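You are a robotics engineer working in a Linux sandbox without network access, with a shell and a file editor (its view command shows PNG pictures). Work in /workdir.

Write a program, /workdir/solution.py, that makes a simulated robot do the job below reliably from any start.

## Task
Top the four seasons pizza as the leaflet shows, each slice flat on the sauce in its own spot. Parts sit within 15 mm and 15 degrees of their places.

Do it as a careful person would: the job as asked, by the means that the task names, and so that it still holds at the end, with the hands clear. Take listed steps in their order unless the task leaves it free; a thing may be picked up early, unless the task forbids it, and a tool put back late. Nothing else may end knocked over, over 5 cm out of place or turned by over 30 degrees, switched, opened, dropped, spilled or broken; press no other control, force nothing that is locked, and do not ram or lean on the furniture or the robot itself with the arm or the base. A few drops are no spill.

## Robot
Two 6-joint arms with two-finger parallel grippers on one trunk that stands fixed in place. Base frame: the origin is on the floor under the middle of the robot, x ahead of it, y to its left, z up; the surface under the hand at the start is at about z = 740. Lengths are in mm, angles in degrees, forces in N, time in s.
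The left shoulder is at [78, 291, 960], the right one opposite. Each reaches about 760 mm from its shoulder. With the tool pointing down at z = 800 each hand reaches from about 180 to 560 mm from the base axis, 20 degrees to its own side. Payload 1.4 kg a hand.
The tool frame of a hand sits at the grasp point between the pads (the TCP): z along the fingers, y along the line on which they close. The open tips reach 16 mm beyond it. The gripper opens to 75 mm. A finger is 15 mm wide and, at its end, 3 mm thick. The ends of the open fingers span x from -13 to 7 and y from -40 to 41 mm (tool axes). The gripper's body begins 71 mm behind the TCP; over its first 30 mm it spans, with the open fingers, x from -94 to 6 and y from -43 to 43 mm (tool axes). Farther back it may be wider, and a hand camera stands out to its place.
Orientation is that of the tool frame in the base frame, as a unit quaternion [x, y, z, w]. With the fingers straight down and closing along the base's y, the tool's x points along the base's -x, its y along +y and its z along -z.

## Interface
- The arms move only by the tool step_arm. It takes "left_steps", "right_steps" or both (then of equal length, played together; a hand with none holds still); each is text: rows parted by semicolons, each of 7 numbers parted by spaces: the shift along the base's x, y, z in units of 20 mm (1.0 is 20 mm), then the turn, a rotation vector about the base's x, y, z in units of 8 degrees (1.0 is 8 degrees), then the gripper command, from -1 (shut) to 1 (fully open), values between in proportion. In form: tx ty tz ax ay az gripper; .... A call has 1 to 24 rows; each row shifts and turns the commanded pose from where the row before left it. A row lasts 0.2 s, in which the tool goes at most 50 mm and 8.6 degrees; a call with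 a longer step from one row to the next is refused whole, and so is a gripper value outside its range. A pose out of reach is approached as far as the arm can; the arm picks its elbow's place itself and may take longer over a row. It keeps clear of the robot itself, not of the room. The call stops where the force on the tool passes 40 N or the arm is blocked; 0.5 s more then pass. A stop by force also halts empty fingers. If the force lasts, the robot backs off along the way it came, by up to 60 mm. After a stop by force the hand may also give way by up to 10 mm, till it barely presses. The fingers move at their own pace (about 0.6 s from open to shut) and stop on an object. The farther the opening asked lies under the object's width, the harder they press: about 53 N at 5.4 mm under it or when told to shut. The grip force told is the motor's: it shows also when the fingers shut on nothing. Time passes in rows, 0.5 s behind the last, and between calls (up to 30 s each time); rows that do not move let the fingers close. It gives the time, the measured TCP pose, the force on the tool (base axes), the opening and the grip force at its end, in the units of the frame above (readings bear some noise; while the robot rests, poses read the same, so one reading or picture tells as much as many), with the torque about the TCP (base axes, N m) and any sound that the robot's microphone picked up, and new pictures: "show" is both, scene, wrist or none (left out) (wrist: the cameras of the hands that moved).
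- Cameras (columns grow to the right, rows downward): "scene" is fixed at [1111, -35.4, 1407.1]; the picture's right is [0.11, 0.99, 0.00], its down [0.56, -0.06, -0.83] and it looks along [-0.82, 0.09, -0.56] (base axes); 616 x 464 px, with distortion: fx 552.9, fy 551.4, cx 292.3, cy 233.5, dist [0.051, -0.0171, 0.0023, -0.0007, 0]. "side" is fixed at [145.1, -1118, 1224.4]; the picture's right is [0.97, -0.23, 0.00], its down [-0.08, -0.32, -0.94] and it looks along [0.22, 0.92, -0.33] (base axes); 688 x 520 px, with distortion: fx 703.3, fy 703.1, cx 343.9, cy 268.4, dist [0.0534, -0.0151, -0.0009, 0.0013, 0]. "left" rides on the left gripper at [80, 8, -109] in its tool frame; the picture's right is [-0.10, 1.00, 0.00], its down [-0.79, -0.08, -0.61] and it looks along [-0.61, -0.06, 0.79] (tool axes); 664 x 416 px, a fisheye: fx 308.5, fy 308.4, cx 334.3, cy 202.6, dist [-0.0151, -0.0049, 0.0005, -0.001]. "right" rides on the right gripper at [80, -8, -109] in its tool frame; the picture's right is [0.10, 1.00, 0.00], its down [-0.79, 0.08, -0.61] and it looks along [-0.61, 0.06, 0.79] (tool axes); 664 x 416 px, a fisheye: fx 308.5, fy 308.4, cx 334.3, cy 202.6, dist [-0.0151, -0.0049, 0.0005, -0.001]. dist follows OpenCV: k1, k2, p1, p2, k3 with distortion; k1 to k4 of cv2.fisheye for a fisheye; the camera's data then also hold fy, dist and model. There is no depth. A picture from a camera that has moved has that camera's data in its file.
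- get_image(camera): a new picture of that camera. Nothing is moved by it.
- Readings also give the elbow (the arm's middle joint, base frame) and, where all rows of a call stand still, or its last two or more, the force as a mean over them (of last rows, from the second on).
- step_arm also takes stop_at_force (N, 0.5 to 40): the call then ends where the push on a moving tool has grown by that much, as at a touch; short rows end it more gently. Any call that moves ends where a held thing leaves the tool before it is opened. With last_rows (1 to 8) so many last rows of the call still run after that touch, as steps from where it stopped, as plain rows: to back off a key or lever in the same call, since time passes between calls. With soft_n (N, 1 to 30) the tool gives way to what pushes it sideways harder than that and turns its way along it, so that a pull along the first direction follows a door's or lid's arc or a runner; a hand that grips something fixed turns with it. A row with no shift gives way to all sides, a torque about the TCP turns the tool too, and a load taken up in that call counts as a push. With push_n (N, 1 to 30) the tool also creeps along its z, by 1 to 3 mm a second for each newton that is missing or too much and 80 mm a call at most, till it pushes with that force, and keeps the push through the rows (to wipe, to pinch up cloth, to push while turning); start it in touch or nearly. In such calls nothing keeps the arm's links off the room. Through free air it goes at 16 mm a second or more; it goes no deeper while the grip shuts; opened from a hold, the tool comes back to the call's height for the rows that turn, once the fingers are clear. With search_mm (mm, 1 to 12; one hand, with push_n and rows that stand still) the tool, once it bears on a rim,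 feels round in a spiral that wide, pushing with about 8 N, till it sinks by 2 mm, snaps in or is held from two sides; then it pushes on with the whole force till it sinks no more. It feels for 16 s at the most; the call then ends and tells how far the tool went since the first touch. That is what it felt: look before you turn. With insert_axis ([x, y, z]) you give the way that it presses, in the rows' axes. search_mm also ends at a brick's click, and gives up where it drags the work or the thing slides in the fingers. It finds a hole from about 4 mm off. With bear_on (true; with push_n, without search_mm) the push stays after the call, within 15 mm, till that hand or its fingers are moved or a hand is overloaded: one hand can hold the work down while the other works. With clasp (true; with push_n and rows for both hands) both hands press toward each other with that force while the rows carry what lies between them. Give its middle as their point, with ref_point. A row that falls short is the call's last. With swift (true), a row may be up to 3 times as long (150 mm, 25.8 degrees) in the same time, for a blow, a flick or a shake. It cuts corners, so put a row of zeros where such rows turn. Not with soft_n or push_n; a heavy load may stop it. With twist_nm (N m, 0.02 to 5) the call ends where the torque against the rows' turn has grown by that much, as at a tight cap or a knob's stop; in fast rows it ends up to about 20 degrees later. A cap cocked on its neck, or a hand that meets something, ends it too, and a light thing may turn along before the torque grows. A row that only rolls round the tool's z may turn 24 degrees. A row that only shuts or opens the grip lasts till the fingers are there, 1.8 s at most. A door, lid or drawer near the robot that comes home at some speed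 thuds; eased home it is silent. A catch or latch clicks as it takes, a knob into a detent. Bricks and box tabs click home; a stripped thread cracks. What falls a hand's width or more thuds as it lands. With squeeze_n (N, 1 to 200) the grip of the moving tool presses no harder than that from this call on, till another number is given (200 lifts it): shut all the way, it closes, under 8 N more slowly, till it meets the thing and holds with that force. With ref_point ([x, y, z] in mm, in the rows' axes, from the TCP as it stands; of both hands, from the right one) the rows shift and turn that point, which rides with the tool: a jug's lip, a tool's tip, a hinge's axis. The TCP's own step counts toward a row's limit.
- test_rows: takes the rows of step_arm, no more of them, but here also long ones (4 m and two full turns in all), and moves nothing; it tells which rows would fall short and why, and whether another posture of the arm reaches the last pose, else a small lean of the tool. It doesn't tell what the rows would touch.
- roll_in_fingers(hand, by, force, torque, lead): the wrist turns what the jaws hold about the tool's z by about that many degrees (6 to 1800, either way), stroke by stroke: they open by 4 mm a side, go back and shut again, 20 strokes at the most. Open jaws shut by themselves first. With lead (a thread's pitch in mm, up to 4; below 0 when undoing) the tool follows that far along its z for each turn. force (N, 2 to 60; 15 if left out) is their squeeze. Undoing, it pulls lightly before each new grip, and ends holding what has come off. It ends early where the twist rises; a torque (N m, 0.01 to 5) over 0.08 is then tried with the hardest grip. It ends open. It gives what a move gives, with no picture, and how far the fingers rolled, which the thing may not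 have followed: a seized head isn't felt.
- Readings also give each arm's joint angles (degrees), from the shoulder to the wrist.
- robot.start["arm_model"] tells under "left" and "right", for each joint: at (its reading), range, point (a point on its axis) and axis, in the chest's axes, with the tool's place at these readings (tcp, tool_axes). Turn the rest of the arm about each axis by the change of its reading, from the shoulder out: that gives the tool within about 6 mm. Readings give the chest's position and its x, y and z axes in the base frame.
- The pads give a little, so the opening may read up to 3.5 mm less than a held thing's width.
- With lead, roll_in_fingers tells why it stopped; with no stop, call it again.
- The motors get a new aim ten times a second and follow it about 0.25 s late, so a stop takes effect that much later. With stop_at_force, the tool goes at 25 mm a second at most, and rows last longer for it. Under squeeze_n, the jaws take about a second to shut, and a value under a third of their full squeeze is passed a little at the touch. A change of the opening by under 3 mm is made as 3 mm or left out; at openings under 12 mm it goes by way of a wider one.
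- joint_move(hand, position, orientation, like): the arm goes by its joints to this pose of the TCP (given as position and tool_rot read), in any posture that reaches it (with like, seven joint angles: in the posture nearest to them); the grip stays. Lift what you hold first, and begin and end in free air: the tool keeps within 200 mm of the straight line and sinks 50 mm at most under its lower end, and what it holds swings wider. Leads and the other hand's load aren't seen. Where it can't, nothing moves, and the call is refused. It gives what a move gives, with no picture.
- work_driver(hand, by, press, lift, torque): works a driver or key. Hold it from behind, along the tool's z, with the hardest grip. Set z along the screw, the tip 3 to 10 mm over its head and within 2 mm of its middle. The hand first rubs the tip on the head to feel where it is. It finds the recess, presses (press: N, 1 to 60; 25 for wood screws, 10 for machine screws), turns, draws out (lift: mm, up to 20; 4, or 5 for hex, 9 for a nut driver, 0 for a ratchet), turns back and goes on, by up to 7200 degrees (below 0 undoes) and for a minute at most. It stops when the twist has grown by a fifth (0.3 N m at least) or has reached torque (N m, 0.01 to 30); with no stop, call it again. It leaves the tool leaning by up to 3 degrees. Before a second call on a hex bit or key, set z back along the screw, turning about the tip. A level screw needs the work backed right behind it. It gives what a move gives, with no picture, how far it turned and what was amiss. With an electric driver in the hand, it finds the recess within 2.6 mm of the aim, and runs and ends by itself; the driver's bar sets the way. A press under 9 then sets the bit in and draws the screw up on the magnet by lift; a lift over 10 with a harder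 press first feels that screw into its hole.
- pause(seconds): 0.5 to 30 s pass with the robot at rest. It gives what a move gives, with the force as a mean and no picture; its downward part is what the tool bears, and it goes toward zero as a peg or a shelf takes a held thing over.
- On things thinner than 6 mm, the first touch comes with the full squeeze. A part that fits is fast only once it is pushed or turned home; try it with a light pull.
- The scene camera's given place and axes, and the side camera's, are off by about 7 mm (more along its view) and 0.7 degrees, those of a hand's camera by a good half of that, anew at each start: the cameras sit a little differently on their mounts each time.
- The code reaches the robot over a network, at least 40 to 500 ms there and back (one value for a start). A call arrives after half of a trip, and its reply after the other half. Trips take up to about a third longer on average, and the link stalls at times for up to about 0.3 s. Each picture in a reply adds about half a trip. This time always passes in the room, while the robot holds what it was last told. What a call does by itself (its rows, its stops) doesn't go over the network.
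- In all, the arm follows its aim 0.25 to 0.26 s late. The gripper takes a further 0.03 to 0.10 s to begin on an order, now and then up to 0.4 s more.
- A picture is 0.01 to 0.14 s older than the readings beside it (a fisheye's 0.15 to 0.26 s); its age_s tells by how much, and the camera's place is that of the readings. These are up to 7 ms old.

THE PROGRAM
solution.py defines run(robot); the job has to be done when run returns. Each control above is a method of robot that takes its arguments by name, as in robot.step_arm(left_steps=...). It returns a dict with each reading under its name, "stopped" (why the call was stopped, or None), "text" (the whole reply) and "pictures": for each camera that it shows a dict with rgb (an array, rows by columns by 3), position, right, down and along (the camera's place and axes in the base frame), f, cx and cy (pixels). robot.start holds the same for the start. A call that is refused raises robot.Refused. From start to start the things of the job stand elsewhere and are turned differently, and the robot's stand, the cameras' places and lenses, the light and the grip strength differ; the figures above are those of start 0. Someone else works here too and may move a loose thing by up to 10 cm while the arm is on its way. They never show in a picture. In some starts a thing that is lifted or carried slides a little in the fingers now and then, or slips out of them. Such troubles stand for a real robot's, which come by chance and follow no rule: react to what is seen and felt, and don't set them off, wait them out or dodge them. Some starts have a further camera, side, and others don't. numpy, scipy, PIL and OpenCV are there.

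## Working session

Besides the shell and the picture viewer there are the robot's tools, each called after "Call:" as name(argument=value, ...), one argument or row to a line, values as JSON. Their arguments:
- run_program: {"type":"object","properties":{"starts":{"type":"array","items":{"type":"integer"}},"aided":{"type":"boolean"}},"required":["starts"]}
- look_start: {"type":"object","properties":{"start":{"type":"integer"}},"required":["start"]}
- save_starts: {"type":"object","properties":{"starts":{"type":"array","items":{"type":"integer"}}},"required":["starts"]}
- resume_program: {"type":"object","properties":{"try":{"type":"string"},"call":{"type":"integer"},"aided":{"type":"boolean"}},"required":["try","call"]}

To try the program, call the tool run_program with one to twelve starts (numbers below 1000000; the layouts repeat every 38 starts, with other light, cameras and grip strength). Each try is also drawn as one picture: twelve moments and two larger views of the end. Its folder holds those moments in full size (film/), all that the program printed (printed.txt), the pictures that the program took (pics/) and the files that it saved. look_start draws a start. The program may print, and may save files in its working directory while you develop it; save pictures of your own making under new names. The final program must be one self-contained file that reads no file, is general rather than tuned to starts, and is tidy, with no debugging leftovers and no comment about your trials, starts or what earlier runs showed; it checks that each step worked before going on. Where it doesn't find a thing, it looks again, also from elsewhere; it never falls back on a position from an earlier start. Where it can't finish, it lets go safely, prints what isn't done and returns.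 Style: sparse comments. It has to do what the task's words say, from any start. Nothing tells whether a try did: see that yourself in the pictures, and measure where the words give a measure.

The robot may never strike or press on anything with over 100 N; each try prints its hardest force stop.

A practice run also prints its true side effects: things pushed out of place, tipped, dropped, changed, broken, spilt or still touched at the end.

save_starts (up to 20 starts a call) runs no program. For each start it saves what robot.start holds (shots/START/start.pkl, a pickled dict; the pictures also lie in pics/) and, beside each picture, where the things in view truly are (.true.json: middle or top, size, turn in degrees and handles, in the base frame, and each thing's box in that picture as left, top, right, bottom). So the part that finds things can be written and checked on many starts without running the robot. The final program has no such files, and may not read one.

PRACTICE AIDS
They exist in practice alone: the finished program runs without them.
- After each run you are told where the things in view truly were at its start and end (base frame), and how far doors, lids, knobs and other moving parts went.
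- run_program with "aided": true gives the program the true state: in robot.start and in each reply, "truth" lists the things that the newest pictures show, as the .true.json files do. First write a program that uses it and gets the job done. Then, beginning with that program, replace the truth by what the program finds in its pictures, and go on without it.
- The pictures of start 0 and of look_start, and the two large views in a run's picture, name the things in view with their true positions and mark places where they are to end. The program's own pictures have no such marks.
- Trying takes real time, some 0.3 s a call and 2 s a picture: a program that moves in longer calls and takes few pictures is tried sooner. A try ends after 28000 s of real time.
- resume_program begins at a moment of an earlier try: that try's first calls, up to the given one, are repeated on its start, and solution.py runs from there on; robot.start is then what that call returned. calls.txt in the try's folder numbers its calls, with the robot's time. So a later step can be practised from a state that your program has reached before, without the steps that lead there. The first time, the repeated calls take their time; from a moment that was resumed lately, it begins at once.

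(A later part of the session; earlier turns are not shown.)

```bash
cd /workdir; grep -A5 "^RES" runs/018_start0/trace.txt | grep "^RES\|^     " 
```

```text
RES tomato W40.0 yaw46 22 1.8>1.8/0.1 -0.1>-1.1/0.3 8.0>8.1/0.1 1.0>1.1/0.0 | -0.8>-1.5/1.7 1.0>1.4/0.1 | -0.5>-1.5/0.6 ^-1.2>-1.5/1.3 v-1.2>-1.5/0.1 7.2>7.4/0.0 0.2>0.3/0.1 
     -1.6>-2.3/2.1 0.2>0.7/0.0 | -1.1>0.7/0.0 6.4>6.6/0.1 -0.6>-0.4/0.3 | -2.2>-3.0/3.5 -0.6>0.0/0.0 
     -1.9>-2.6/2.5 -0.6>0.3/0.1 | -1.6>-2.3/2.2 -0.6>-2.3/1.8 | -4.1>-4.1/5.5! ^-3.8>-4.1/5.2 v-3.8>-4.1/5.5 -0.6>0.0/0.0 
     -1.9>0.0/0.0 5.6>5.9/0.1 -1.4>-1.1/0.2 | -3.0>-3.4/3.2 -1.4>-0.4/0.1 | -2.2>-3.0/2.5 -1.4>-3.0/2.5 
     -4.9>-4.9/5.5! -1.4>-1.9/0.7 | -3.8>-4.1/3.8! -1.4>-1.1/0.1 | 8.0>8.1/0.1
RES mozzarella W46.0 yaw10 27 1.8>2.1/0.1 0.2>2.1/0.1 8.0>8.0/0.1 1.0>1.0/0.0 | -0.9>-1.6/1.8 1.0>1.4/0.0 | -0.5>-1.2/0.8 ^-0.9>-1.2/1.6 v-0.9>-1.2/1.4 8.0>7.6/0.0 1.0>0.6/0.1 
     -1.2>-2.0/1.6 1.0>1.0/0.0 | -0.9>1.0/0.1 7.2>6.9/0.1 0.2>-0.1/0.1 | -2.0>-2.7/3.1 0.2>0.2/0.0 
     -1.6>-2.3/2.0 0.2>0.6/0.0 | -1.2>-2.0/1.4 0.2>1.0/0.1 | -0.9>-1.6/1.3 ^-1.3>-1.6/1.0 v-1.3>-1.6/1.2 0.2>1.4/0.0 
     -0.5>1.4/0.1 6.4>6.2/0.0 -0.6>-0.9/0.1 | -2.8>-3.1/2.6 -0.6>-0.1/0.1 | -2.0>-2.7/2.3 -0.6>0.2/0.0 
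     -1.6>-2.3/1.9 -0.6>-2.3/1.6 | -4.1>-4.2/5.6! -0.6>-0.1/0.1 | 8.0>7.6/0.1
RES tomato W40.0 yaw72 77 1.8>2.2/0.1 0.4>2.2/0.0 8.0>8.1/0.1 1.0>1.1/0.1 | -0.8>1.1/0.0 7.2>7.0/0.0 0.2>0.0/0.1 | -1.9>0.0/0.0 ^0.3>0.0/0.1 v0.3>0.0/0.1 6.4>5.9/0.0 -0.6>-1.1/0.1 
     -3.0>-3.4/3.6 6.4>6.6/0.0 -0.6>-0.4/0.0 | -2.2>-3.0/2.8 -0.6>0.0/0.1 | -1.9>-2.6/2.4 -0.6>0.3/0.1 
     -1.6>-2.3/1.4 -0.6>-2.3/1.4 | -4.1>-4.1/4.7! -0.6>0.0/0.0 | -1.9>0.0/0.2 ^0.3>0.0/0.1 v0.3>0.0/0.0 5.6>5.9/0.1 -1.4>-1.1/0.7 
     -3.0>-3.7/2.9 -1.4>-0.8/0.0 | -2.6>-3.4/2.6 -1.4>-0.4/0.1 | -2.2>-3.0/1.9 -1.4>-3.0/2.4 
     -4.9>-4.9/5.0! -1.4>-1.1/0.0 | -3.0>-3.7/2.2! -1.4>-0.8/0.0 | 8.0>8.5/0.1
RES courgette W36.0 yaw0 82 1.8>1.7/0.1 -0.1>-1.2/1.8 8.8>8.8/0.1 1.8>1.7/0.1 | -0.1>-0.9/1.4 8.8>9.1/0.0 1.8>2.5/0.5 | 0.6>2.5/0.8 ^2.8>2.1/0.1 v2.8>2.1/0.0 8.0>8.0/0.1 1.0>1.4/0.1 
     -0.5>1.4/0.2 7.2>7.3/0.1 0.2>0.3/0.1 | -1.6>-2.0/3.9 0.2>1.0/0.1 | -0.9>-1.6/3.4 0.2>-1.6/2.7 
     -3.5>-3.1/8.2 0.2>-0.1/0.0 | -2.0>-2.3/4.6 0.2>0.6/0.1 | -1.2>-1.6/2.9 ^-1.3>-1.6/2.7 v-1.3>-1.6/3.1 7.2>7.3/0.1 0.2>0.3/0.0 
     -1.6>-2.3/2.4 0.2>0.6/0.0 | -1.2>-2.0/2.2 0.2>1.4/0.1 | -0.5>1.4/0.0 -0.6>1.4/0.1 
     -0.5>1.4/0.0 -1.4>-1.6/0.9 | -3.5>-3.4/7.2! -1.4>-0.5/0.2 | 8.0>7.7/0.0
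RES mushroom W34.1 yaw-56 133 1.8>1.4/0.2 -0.5>1.4/0.1 8.0>8.4/0.0 1.0>1.4/0.1 | -0.5>1.4/0.1 7.2>7.3/0.1 0.2>0.7/0.7 | -1.2>-1.5/4.1 ^-1.2>-1.5/4.5 v-1.2>-1.5/4.4 0.2>1.4/0.0 
     -0.5>1.4/0.1 6.4>6.2/0.0 -0.6>-0.4/1.3! | -2.3>-2.7/5.5! -0.6>0.7/0.1 | -1.2>0.7/0.1 5.6>5.5/0.0 -1.4>-2.3/4.3! 
     -4.2>-4.1/6.3! -1.4>-1.2/0.0 | -3.1>-3.4/2.9! 5.6>5.5/0.1 -1.4>-1.5/0.3 | -3.4>-3.8/4.7! ^-3.5>-3.8/3.6 v-3.5>-3.8/4.2 -1.4>-0.4/0.0 
     -2.3>-0.4/0.1 4.8>4.4/0.0 -2.2>-2.3/1.2 | -4.2>-4.1/6.0! -2.2>-1.2/0.2 | -3.1>-3.0/0.0 -3.0>-3.0/0.1 
     -4.9>-6.0/0.1 -3.8>-3.0/0.0 | -4.9>-6.0/0.0 -4.6>-6.0/0.0 | 8.0>8.1/0.0
RES olive W18.6 yaw14 137 3.0>3.2/0.0 1.3>3.2/0.0 9.2>9.2/0.1 2.2>2.1/0.1 | 0.2>-0.5/1.9 9.2>9.5/0.0 2.2>2.5/0.0 | 0.6>-0.1/1.5 ^0.2>-0.1/1.2 v0.2>-0.1/1.6 2.2>2.9/0.0 
     1.0>0.3/1.8 9.2>9.2/0.1 2.2>2.1/0.0 | 0.2>-0.5/2.6 2.2>2.5/0.0 | 0.6>-0.1/1.7 9.2>8.8/0.1 2.2>1.8/0.0 
     -0.1>-0.5/3.1 2.2>2.5/0.1 | 0.6>2.5/0.0 8.4>8.4/0.0 1.4>1.4/0.1 | -0.5>-0.8/4.2 ^-0.5>-0.8/4.1 v-0.5>-0.8/3.5 1.4>2.1/0.1 
     0.2>-0.8/0.1 7.6>6.9/0.1 0.6>0.3/0.1 | -1.6>0.3/0.1 -0.2>0.3/0.1 | -1.6>0.3/0.0 -1.0>0.3/0.2 
     -1.6>0.3/0.0 -1.8>0.3/0.0 | -1.6>0.3/0.1 -2.6>-3.1/0.0 | 8.0>8.0/0.0
RES tomato W40.0 yaw78 185 1.8>2.2/0.1 0.4>-0.8/0.0 8.0>8.1/0.0 1.0>1.1/0.0 | -0.8>-1.9/0.2 7.2>7.4/0.1 0.2>0.3/0.0 | -1.6>0.3/0.0 ^0.6>0.3/0.1 v0.6>0.3/0.0 6.4>6.2/0.0 -0.6>-0.8/0.0 
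     -2.6>-3.4/1.3 -0.6>-0.4/0.1 | -2.2>-0.4/0.0 5.6>5.5/0.1 -1.4>-1.5/0.0 | -3.4>-1.5/0.1 4.8>4.4/0.0 -2.2>-2.6/0.7 
     -4.5>-4.9/3.3 -2.2>-1.9/0.0 | -3.8>-4.5/2.2 -2.2>-1.5/0.1 | -3.4>-4.1/1.8! ^-3.8>-4.5/0.1 v-3.8>-4.5/0.0 4.0>3.7/0.2 -3.0>-3.4/1.1 
     -5.2>-6.0/0.8 -3.0>-3.0/0.2 | -4.9>-6.0/0.1 -3.8>-3.0/0.0 | -4.9>-6.0/0.0 -4.6>-6.0/0.1 
     -7.9>-8.9/0.0 -5.4>-4.9/0.1 | -6.8>-4.9/0.0 -6.2>-4.9/0.1 | 8.0>8.1/0.2
RES courgette W36.0 yaw0 189 1.8>1.7/0.1 -0.1>-1.2/0.1 8.0>7.7/0.1 1.0>0.6/0.1 | -1.2>-2.0/0.9 8.0>8.0/0.1 1.0>1.0/0.1 | -0.9>1.0/0.1 ^1.3>1.0/0.0 v1.3>1.0/0.1 7.2>6.9/0.1 0.2>-0.1/0.0 
     -2.0>-2.7/1.3 0.2>0.3/0.0 | -1.6>0.3/0.1 6.4>6.2/0.1 -0.6>-0.9/0.0 | -2.8>-3.1/3.5 6.4>5.8/0.1 -0.6>-0.1/0.1 
     -2.0>-2.7/2.4 -0.6>0.3/0.0 | -1.6>-2.3/0.8 -0.6>-2.3/1.9 | -4.1>-4.2/7.0! ^-3.9>-4.2/6.7 v-3.9>-4.2/7.1 6.4>5.8/0.1 -0.6>-1.2/0.0 
     -3.1>-3.4/3.5 -0.6>-0.5/0.1 | -2.4>-3.1/2.2 -0.6>-0.1/0.0 | -2.0>-2.7/1.7 -0.6>0.3/0.0 
     -1.6>-2.3/1.0 -0.6>0.6/0.1 | -1.2>-2.3/0.8 -0.6>-2.3/0.8 | 8.0>7.7/0.0
RES mushroom W34.1 yaw-56 237 1.8>1.8/0.2 -0.1>-0.8/1.5 8.8>9.2/0.0 1.8>2.2/0.1 | 0.3>-0.4/1.2 8.8>8.4/0.1 1.8>1.4/0.1 | -0.5>-1.2/2.3 ^-0.9>-1.2/2.6 v-0.9>-1.2/2.2 8.8>8.8/0.1 1.8>1.8/0.1 
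     -0.1>-0.8/1.1 8.8>9.2/0.0 1.8>2.2/0.0 | 0.3>-0.4/1.5 8.8>8.4/0.1 1.8>1.4/0.1 | -0.5>-1.2/2.4 8.8>8.8/0.1 1.8>1.8/0.0 
     -0.1>-0.8/1.7 8.8>9.2/0.1 1.8>2.2/0.0 | 0.3>-0.4/1.0 8.8>8.4/0.1 1.8>1.4/0.0 | -0.5>-1.2/1.7 ^-0.9>-1.2/2.2 v-0.9>-1.2/2.4 8.8>8.8/0.1 1.8>1.8/0.1 
     -0.1>-0.8/2.2 8.8>9.2/0.1 1.8>2.2/0.1 | 0.3>-0.4/1.1 1.8>2.5/0.1 | 0.6>-0.4/1.0 1.8>2.5/0.1 
     0.6>-0.1/0.7 1.8>2.9/0.0 | 1.0>-0.1/1.1 1.8>-0.1/0.8 | 8.0>8.1/0.1
RES olive W18.6 yaw16 241 3.0>3.2/0.1 1.3>3.2/0.1 9.2>9.2/0.0 2.2>2.1/0.1 | 0.2>-0.8/0.1 8.4>8.0/0.0 1.4>1.0/0.0 | -0.9>-2.0/0.0 ^-1.7>-2.0/0.0 v-1.7>-2.0/0.1 7.6>6.9/0.0 0.6>0.3/0.0 
     -1.6>0.3/0.0 6.8>6.9/0.0 -0.2>0.3/0.1 | -1.6>0.3/0.0 6.0>6.2/0.1 -1.0>-0.8/0.1 | -2.7>-0.8/0.0 5.2>5.1/0.1 -1.8>-2.0/0.0 
     -3.8>-4.9/0.1 4.4>4.0/0.0 -2.6>-3.1/0.1 | -5.0>-6.0/0.0 3.6>3.2/0.1 -3.4>-3.1/0.0 | -5.0>-6.0/0.1 ^-5.7>-6.0/0.1 v-5.7>-6.0/0.0 2.8>3.2/0.1 -4.2>-3.8/0.0 
     -5.7>-3.8/0.1 2.0>2.1/0.1 -5.0>-4.9/0.0 | -6.8>-7.9/0.0 -5.8>-4.9/0.0 | -6.8>-7.9/0.1 -6.6>-7.9/0.1 
     -9.8>-9.4/0.1 -7.4>-7.1/0.0 | -9.0>-8.2/0.0 -8.2>-8.2/0.0 | 8.0>7.7/0.0
RES mushroom W34.1 yaw-56 293 1.8>2.2/0.0 0.3>2.2/0.0 8.0>8.1/0.0 1.0>1.0/0.0 | -0.9>-1.5/3.0 1.0>1.4/0.0 | -0.5>-1.2/2.0 ^-0.9>-1.2/2.4 v-0.9>-1.2/2.1 1.0>2.2/0.1 
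     0.3>2.2/0.1 7.2>7.0/0.0 0.2>-0.1/0.5 | -2.0>-2.3/4.1! 0.2>1.0/0.0 | -0.9>-1.5/3.1! 0.2>-1.5/2.8 
     -3.4>-3.4/6.7! 0.2>0.7/0.0 | -1.2>-1.9/3.1 0.2>1.0/0.1 | -0.9>-1.5/1.6 ^-1.2>-1.5/1.8 v-1.2>-1.5/1.6 0.2>-1.5/1.5 
     -3.4>-3.4/6.6! 0.2>0.7/0.1 | -1.2>0.7/0.1 -0.6>0.7/0.1 | -1.2>0.7/0.1 -1.4>0.7/0.1 
     -1.2>0.7/0.0 -2.2>-1.9/2.3! | -3.8>-3.8/6.6! -2.2>-3.8/6.3 | 8.0>8.1/0.0
```

```bash
cd /workdir; grep -A5 "^RES" runs/018_start5/trace.txt | grep "^RES\|^     " | sed 's/-99.0>/S/g; s/6.0>[0-9.]*\/[0-9.]*//g'
```

```text
RES tomato W40.0 yaw-83 27 S-2.6/2.4 ^S-2.6/1.9 vS-2.6/2.4  | S-3.5/4.7 ^-3.2>-3.5/4.3 v-3.2>-3.5/5.0  
     S-1.2/1.0 ^S-1.2/0.9 vS-1.2/1.3  | S-1.2/0.9 ^-0.9>-1.2/0.5 v-0.9>-1.2/0.8  
     S-1.0/0.8 ^S-1.0/0.6 vS-1.0/0.6  | S-2.6/2.6 ^-2.3>-2.6/1.7 v-2.3>-2.6/3.0  
     S-2.8/2.7 ^S-2.8/3.0 vS-2.8/3.1  | S-2.3/2.5 ^-2.0>-2.3/2.4 v-2.0>-2.3/2.7  
     8.0>8.7/0.9
RES mozzarella W46.0 yaw0 31 S-2.3/3.0 ^S-2.3/3.6 vS-2.3/3.3  | S-1.0/1.6 ^-0.7>-1.0/1.2 v-0.7>-1.0/1.7  
     S-2.3/4.1 ^S-2.3/3.7 vS-2.3/3.4  | S-2.4/3.4 ^-2.1>-2.4/4.3 v-2.1>-2.4/4.1  
     S-2.6/3.9 ^S-2.6/4.2 vS-2.6/4.3  | S-1.1/1.1 ^-0.8>-1.2/2.1 v-0.8>-1.1/1.8  
     S-2.4/3.7 ^S-2.4/3.6 vS-2.4/3.4  | S-2.6/4.5 ^-2.3>-2.6/4.5 v-2.3>-2.6/4.0  
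     8.0>8.5/0.0
RES tomato W40.0 yaw-3 73 S-1.1/1.0 ^S-1.1/1.1 vS-1.1/0.9  | S-2.6/2.7 ^-2.3>-2.6/2.3 v-2.3>-2.6/1.8  
     S-2.1/1.8 ^S-2.1/2.3 vS-2.1/2.0  | S-2.6/3.5 ^-2.3>-2.6/3.4 v-2.3>-2.6/2.7  
     S-3.5/4.9 ^S-3.5/5.1 vS-4.8/12.6  | S-2.6/0.8 ^-2.3>-3.6/1.6 v-2.3>-3.6/1.5  
     S-3.4/2.0 ^S-3.4/1.3 vS-3.4/1.2  | S-3.2/1.2 ^-2.9>-3.2/1.5 v-2.9>-3.2/1.3  
     8.0>8.8/0.0
RES courgette W36.0 yaw-8 78 S-2.6/5.4 ^S-2.3/5.1 vS-2.2/5.0  | S-3.2/0.0 ^-2.9>-3.2/7.8 v-2.9>-3.2/7.7  
     S-1.0/1.2 ^S-1.0/1.0 vS-1.0/0.9  | S-1.0/1.2 ^-0.7>-1.0/0.7 v-0.7>-1.0/0.9  
     S-2.0/4.4 ^S-2.0/4.7 vS-2.0/4.4  | S-2.2/4.4 ^-1.9>-2.2/3.9 v-1.9>-2.2/4.6  
     S-2.2/4.3 ^S-2.2/4.6 vS-2.2/4.4  | S-1.0/0.6 ^-0.7>-1.0/0.9 v-0.7>-1.0/0.8  
     8.0>9.1/0.0
RES mushroom W34.1 yaw-47 119 S-0.1/1.2 ^S-0.1/0.7 vS-0.1/0.7  | S-3.4/6.5 ^-3.1>-2.9/0.0 v-3.1>-2.9/0.1  
     S-5.3/3.5 ^S-5.3/3.2 vS-5.3/3.3  | S-6.3/5.5 ^-6.0>-5.7/0.1 v-6.0>-5.5/0.3  
     S-7.9/3.0! ^S-7.9/2.6 vS-7.9/2.9  | S-8.2/3.7 ^-7.9>-8.2/4.0 v-7.9>-8.2/4.1  
     S-7.0/1.3 ^S-7.0/0.8 vS-7.0/1.0  | S-8.2/3.8 ^-7.9>-8.2/3.7 v-7.9>-8.2/4.0  
     8.0>8.9/0.0
RES olive W18.6 yaw1 124 S-0.1/2.0 ^S-0.1/2.3 vS-0.1/1.8  | S0.2/1.3 ^0.5>0.2/0.6 v0.5>0.2/1.4  
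     S0.5/0.8 ^S0.4/0.8 vS0.5/1.1  | S-0.4/0.9 ^-0.1>-0.4/0.1 v-0.1>-0.4/0.8  
     S-18.6/2.5! ^S-18.6/2.4 vS-18.6/1.5  | S-18.6/0.0 ^-18.3>-18.6/0.0 v-18.3>-18.6/0.1  
     S-18.6/29.0 ^S-18.6/29.0 vS-18.6/29.2  | S-18.6/0.1 ^-18.3>-18.6/0.1 v-18.3>-18.6/0.1  
     8.0>6.4/0.0
RES tomato W40.0 yaw90 170 S-3.3/3.3 ^S-3.3/3.8 vS-3.3/3.3  | S-6.2/8.9 ^-5.9>-5.3/0.0 v-5.9>-10.2/24.8  
     S-11.0/3.4 ^S-11.0/4.2 vS-11.0/3.2  | S-9.6/1.5 ^-9.3>-9.6/1.1 v-9.3>-9.6/1.1  
     S-11.0/3.5 ^S-11.0/3.4 vS-11.0/3.1  | S-11.1/4.3 ^-10.8>-11.1/3.7 v-10.8>-11.1/3.8  
     S-11.7/6.5 ^S-12.2/4.5 vS-12.0/4.9  | S-9.9/0.9 ^-9.6>-9.9/0.5 v-9.6>-9.9/0.5  
     8.0>9.1/0.1
RES courgette W36.0 yaw-19 175 S-2.2/5.2 ^S-2.2/4.9 vS-2.5/6.2  | S-2.6/7.9 ^-2.3>-1.8/2.5 v-2.3>-1.8/3.3  
     S-1.9/4.6 ^S-1.9/5.1 vS-1.9/4.6  | S-2.2/5.4 ^-1.9>-1.7/2.0 v-1.9>-1.8/1.7  
     S-1.9/4.4 ^S-2.0/4.1 vS-2.0/4.1  | S-2.2/4.6 ^-1.9>-2.2/4.6 v-1.9>-2.2/4.2  
     S-2.2/4.7 ^S-2.2/4.2 vS-2.2/4.8  | S-2.4/5.1 ^-2.1>-2.0/2.2 v-2.1>-2.0/1.9  
     8.0>8.9/0.0
RES mushroom W34.1 yaw-48 218 S0.1/0.9 ^S-4.1/13.8 vS-6.7/4.2  | S-5.4/1.1 ^-5.1>-5.4/1.5 v-5.1>-5.4/1.9  
     S-5.9/2.2 ^S-5.9/2.0 vS-5.9/2.3  | S-5.5/1.8 ^-5.2>-5.5/1.7 v-5.2>-5.5/1.7  
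     S-6.0/2.6 ^S-6.0/2.3 vS-6.0/2.8  | S-5.7/1.7 ^-5.4>-5.5/1.7 v-5.4>-5.5/1.6  
     S-5.4/1.2 ^S-5.4/1.0 vS-5.4/1.6  | S-6.0/2.4 ^-5.7>-6.0/2.4 v-5.7>-5.9/2.6  
     8.0>9.0/0.2
RES mushroom W34.1 yaw-48 259 S-5.1/11.6 ^S-8.4/4.5 vS-8.4/4.3  | S-10.5/13.9 ^-10.2>-9.9/2.5 v-10.2>-9.9/2.0  
     S-9.6/1.7 ^S-9.6/1.8 vS-9.6/2.2  | S-11.1/6.8 ^-10.8>-11.3/3.5 v-10.8>-11.3/4.1  
     S-10.0/0.4 ^S-10.0/1.3 vS-10.0/1.2  | S-11.2/3.0 ^-10.9>-11.2/3.9 v-10.9>-11.2/3.3  
     S-11.4/4.7 ^S-11.3/4.6 vS-11.3/4.0  | S-11.5/4.2 ^-11.2>-11.5/4.7 v-11.2>-11.4/4.5  
     8.0>8.5/0.1
```

```bash
cd /workdir
grep -n " look \|shift" runs/018_start0/trace.txt | cut -c1-170 | tail -52
```

```text
3:3 5s look () -> None L bas(3,-0,0,-69) tom(15,-3,-1) mus(11,-4,-0,-3) mus(12,-1,0,-2) boa +1
6:5 9s look () -> None L boa(8,-3,-0) bas(9,-2,0,-1) +1
10:8 17s look () -> None R boa(7,-6,-0) bas(8,-5,0,-1) +1
12:10 22s look () -> None R boa bas(9,-6,0,-1) moz(7,-6,-0) cou(5,-5,-0) cou(5,-7,-0) oli(6,-6,0) oli(7,-4,0) oli(6,-6,0) +1
14:12 26s look () -> None L tom(12,-6,-1) mus(11,-7,-0,-1) mus(11,-6,0,-1) boa bas(9,-6,0,-1) tom(12,-5,-2) +1
16:14 29s look () -> None R boa bas(9,-6,-0,-1) moz(7,-6,0) cou(6,-6,-0) oli(6,-6,0) +1
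18:16 32s look () -> None L tom(11,-6,0) mus(11,-6,-0,-1) mus(11,-6,-0,-1) bas(9,-5,-0,-1) tom(11,-6,-0) tom(11,-6,2) mus(10,-6,-0,-0) +1
21:18 37s look () -> None L tom(10,-6,0) mus(11,-6,-1,-1) tom(11,-6,0) +1
24:19 39s shift ([481.4,373.7,759.3,46.3,14.0] 2) -> 1.2  +1
27:20 41s shift ([481.4,373.7,746.8,46.3,14.0]) -> 1.9  +2
30:23 43s look () -> None R boa moz(6,-6,0) cou(6,-7,-1) +1
33:24 44s shift ([518.3,-213.9,761.4,10.7,14.0] 2) -> 0.9  +1
36:25 47s shift ([518.3,-213.9,746.9,10.7,14.0]) -> 1.2  +2
46:66 91s look () -> None L tom(10,-6,0) mus(10,-6,-1,0) tom(10,-5,0) +1
53:68 93s look () -> None R boa bas(9,-6,-0,-1) moz(3,-7,1) cou(3,-7,-1) +1
56:70 95s look () -> None L tom(10,-6,0) mus(10,-6,-1,0) tom(9,-5,0) tom(11,-6,2) +1
60:71 98s shift ([367.5,394.1,759.4,72.7,14.0] 2) -> 1.6  +2
65:73 102s shift ([367.5,394.1,746.9,72.7,14.0]) -> 1.4  +4
68:78 104s look () -> None R boa moz(4,-6,1) cou(5,-6,-1) oli(6,-6,0) +1
71:79 106s shift ([506.3,-295.0,758.4,0.4,14.0] 2) -> 0.5  +1
74:80 108s shift ([506.3,-295.0,745.9,0.4,14.0]) -> 0.7  +2
84:122 158s look () -> None L tom(9,-5,0) mus(9,-5,-1,1) tom(9,-3,0) tom(10,-6,2) +1
91:124 161s look () -> None R boa moz(5,-6,1) cou(7,-5,-1) oli(6,-5,0) +1
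94:126 166s look () -> None L mus(9,-5,-1,0) mus(9,-5,-1,0) bas(10,-5,-0,-0) +1
99:127 170s shift ([476.3,285.4,758.4,-56.5,14.0] 2) -> 2.7  +3
103:130 173s shift ([476.3,285.4,745.9,-56.5,14.0]) -> 1.7  +3
106:134 175s look () -> None R boa bas(9,-4,-0,-0) moz(5,-6,1) cou(7,-5,-1) cou(7,-5,-0) oli(7,-5,-0) oli(6,-5,0) +1
109:135 177s shift ([449.4,-220.4,759.4,14.0,14.0] 2) -> 8.3  +1
111:136 178s shift ([449.4,-220.4,746.9,14.0,14.0]) -> 7.9  +1
125:178 225s look () -> None L mus(9,-5,-0,1) boa bas(9,-4,-0,-0) +1
132:180 228s look () -> None R boa bas(9,-4,-0,-0) cou(7,-5,-1) cou(7,-5,-0) oli(7,-5,-0) oli(7,-5,1) +1
135:182 234s look () -> None L tom(9,-5,0) tom(9,-4,0) tom(9,-5,1) mus(8,-4,0,1) +1
138:183 236s shift ([233.9,411.6,756.4,78.4,14.0] 2) -> 9.7  +1
140:184 237s shift ([233.9,411.6,743.9,78.4,14.0]) -> 9.6  +1
143:186 239s look () -> None R boa bas(9,-4,-0,-0) moz(6,-5,1) cou(7,-5,-1) cou(8,-5,-1) oli(7,-5,0) oli(8,-4,0) oli(7,-5,0) +1
146:187 241s shift ([429.0,-302.8,758.5,0.7,14.0] 2) -> 11.2  +1
148:188 242s shift ([429.0,-302.8,746.0,0.7,14.0]) -> 11.0  +1
156:230 289s look () -> None L tom(9,-5,1) tom(9,-4,0) tom(9,-5,1) mus(8,-4,0,0) +1
163:232 291s look () -> None R boa bas(9,-4,-0,-1) moz(6,-5,1) cou(7,-5,-1) cou(8,-5,-1) oli(7,-5,0) oli(7,-5,0) +1
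166:234 297s look () -> None L tom(8,-4,0) mus(7,-4,-0,1) mus(6,-4,0,0) +1
169:235 300s shift ([394.5,295.2,758.7,-56.4,14.0] 2) -> 9.8  +1
171:236 301s shift ([394.5,295.2,746.2,-56.4,14.0]) -> 9.6  +1
174:238 303s look () -> None R bas(8,-4,-0,-0) moz(6,-4,1) cou(7,-4,-0) cou(7,-4,-1) oli(7,-4,0) oli(7,-4,-0) oli(7,-4,0) +1
177:239 305s shift ([399.7,-224.3,759.4,16.3,14.0] 2) -> 11.2  +1
179:240 306s shift ([399.7,-224.3,746.9,16.3,14.0]) -> 11.2  +1
186:286 359s look () -> None L tom(7,-4,0) mus(7,-5,-0,-0) boa bas(8,-4,-0,-0) mus(7,-4,0,1) +1
193:288 362s look () -> None R boa bas(8,-4,-0,-0) cou(7,-4,-0) cou(7,-4,-1) oli(6,-3,1) oli(7,-3,-0) oli(6,-4,0) +1
196:290 364s look () -> None L tom(8,-4,0) mus(8,-5,-0,-1) tom(8,-3,0) mus(7,-4,0,1) +1
199:291 367s shift ([314.8,304.4,759.1,-56.5,14.0] 2) -> 8.6  +1
201:292 368s shift ([314.8,304.4,746.6,-56.5,14.0]) -> 7.9  +1
214:330 407s look () -> None L tom(8,-4,0) mus(8,-4,-0,-1) tom(8,-3,0) mus(7,-4,-0,-0) +1
```

```bash
cd /workdir && wc -l src/* && cat build.sh
```

```text
   87 src/a_geom.py
   76 src/b_arm.py
  177 src/c_view.py
  334 src/d_shapes.py
  268 src/e_world.py
  219 src/f_hand.py
  403 src/g_job.py
   73 src/z_dev.py
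 1637 total
#!/bin/sh
# ./build.sh [dev]
cd /workdir; cat src/a_geom.py src/b_arm.py src/c_view.py src/d_shapes.py src/e_world.py src/f_hand.py src/g_job.py > solution.py
[ -n "$1" ] && cat src/z_dev.py >> solution.py
[ -n "$2" ] && cat "$2" >> solution.py
python3 -m py_compile solution.py && wc -l solution.py
```

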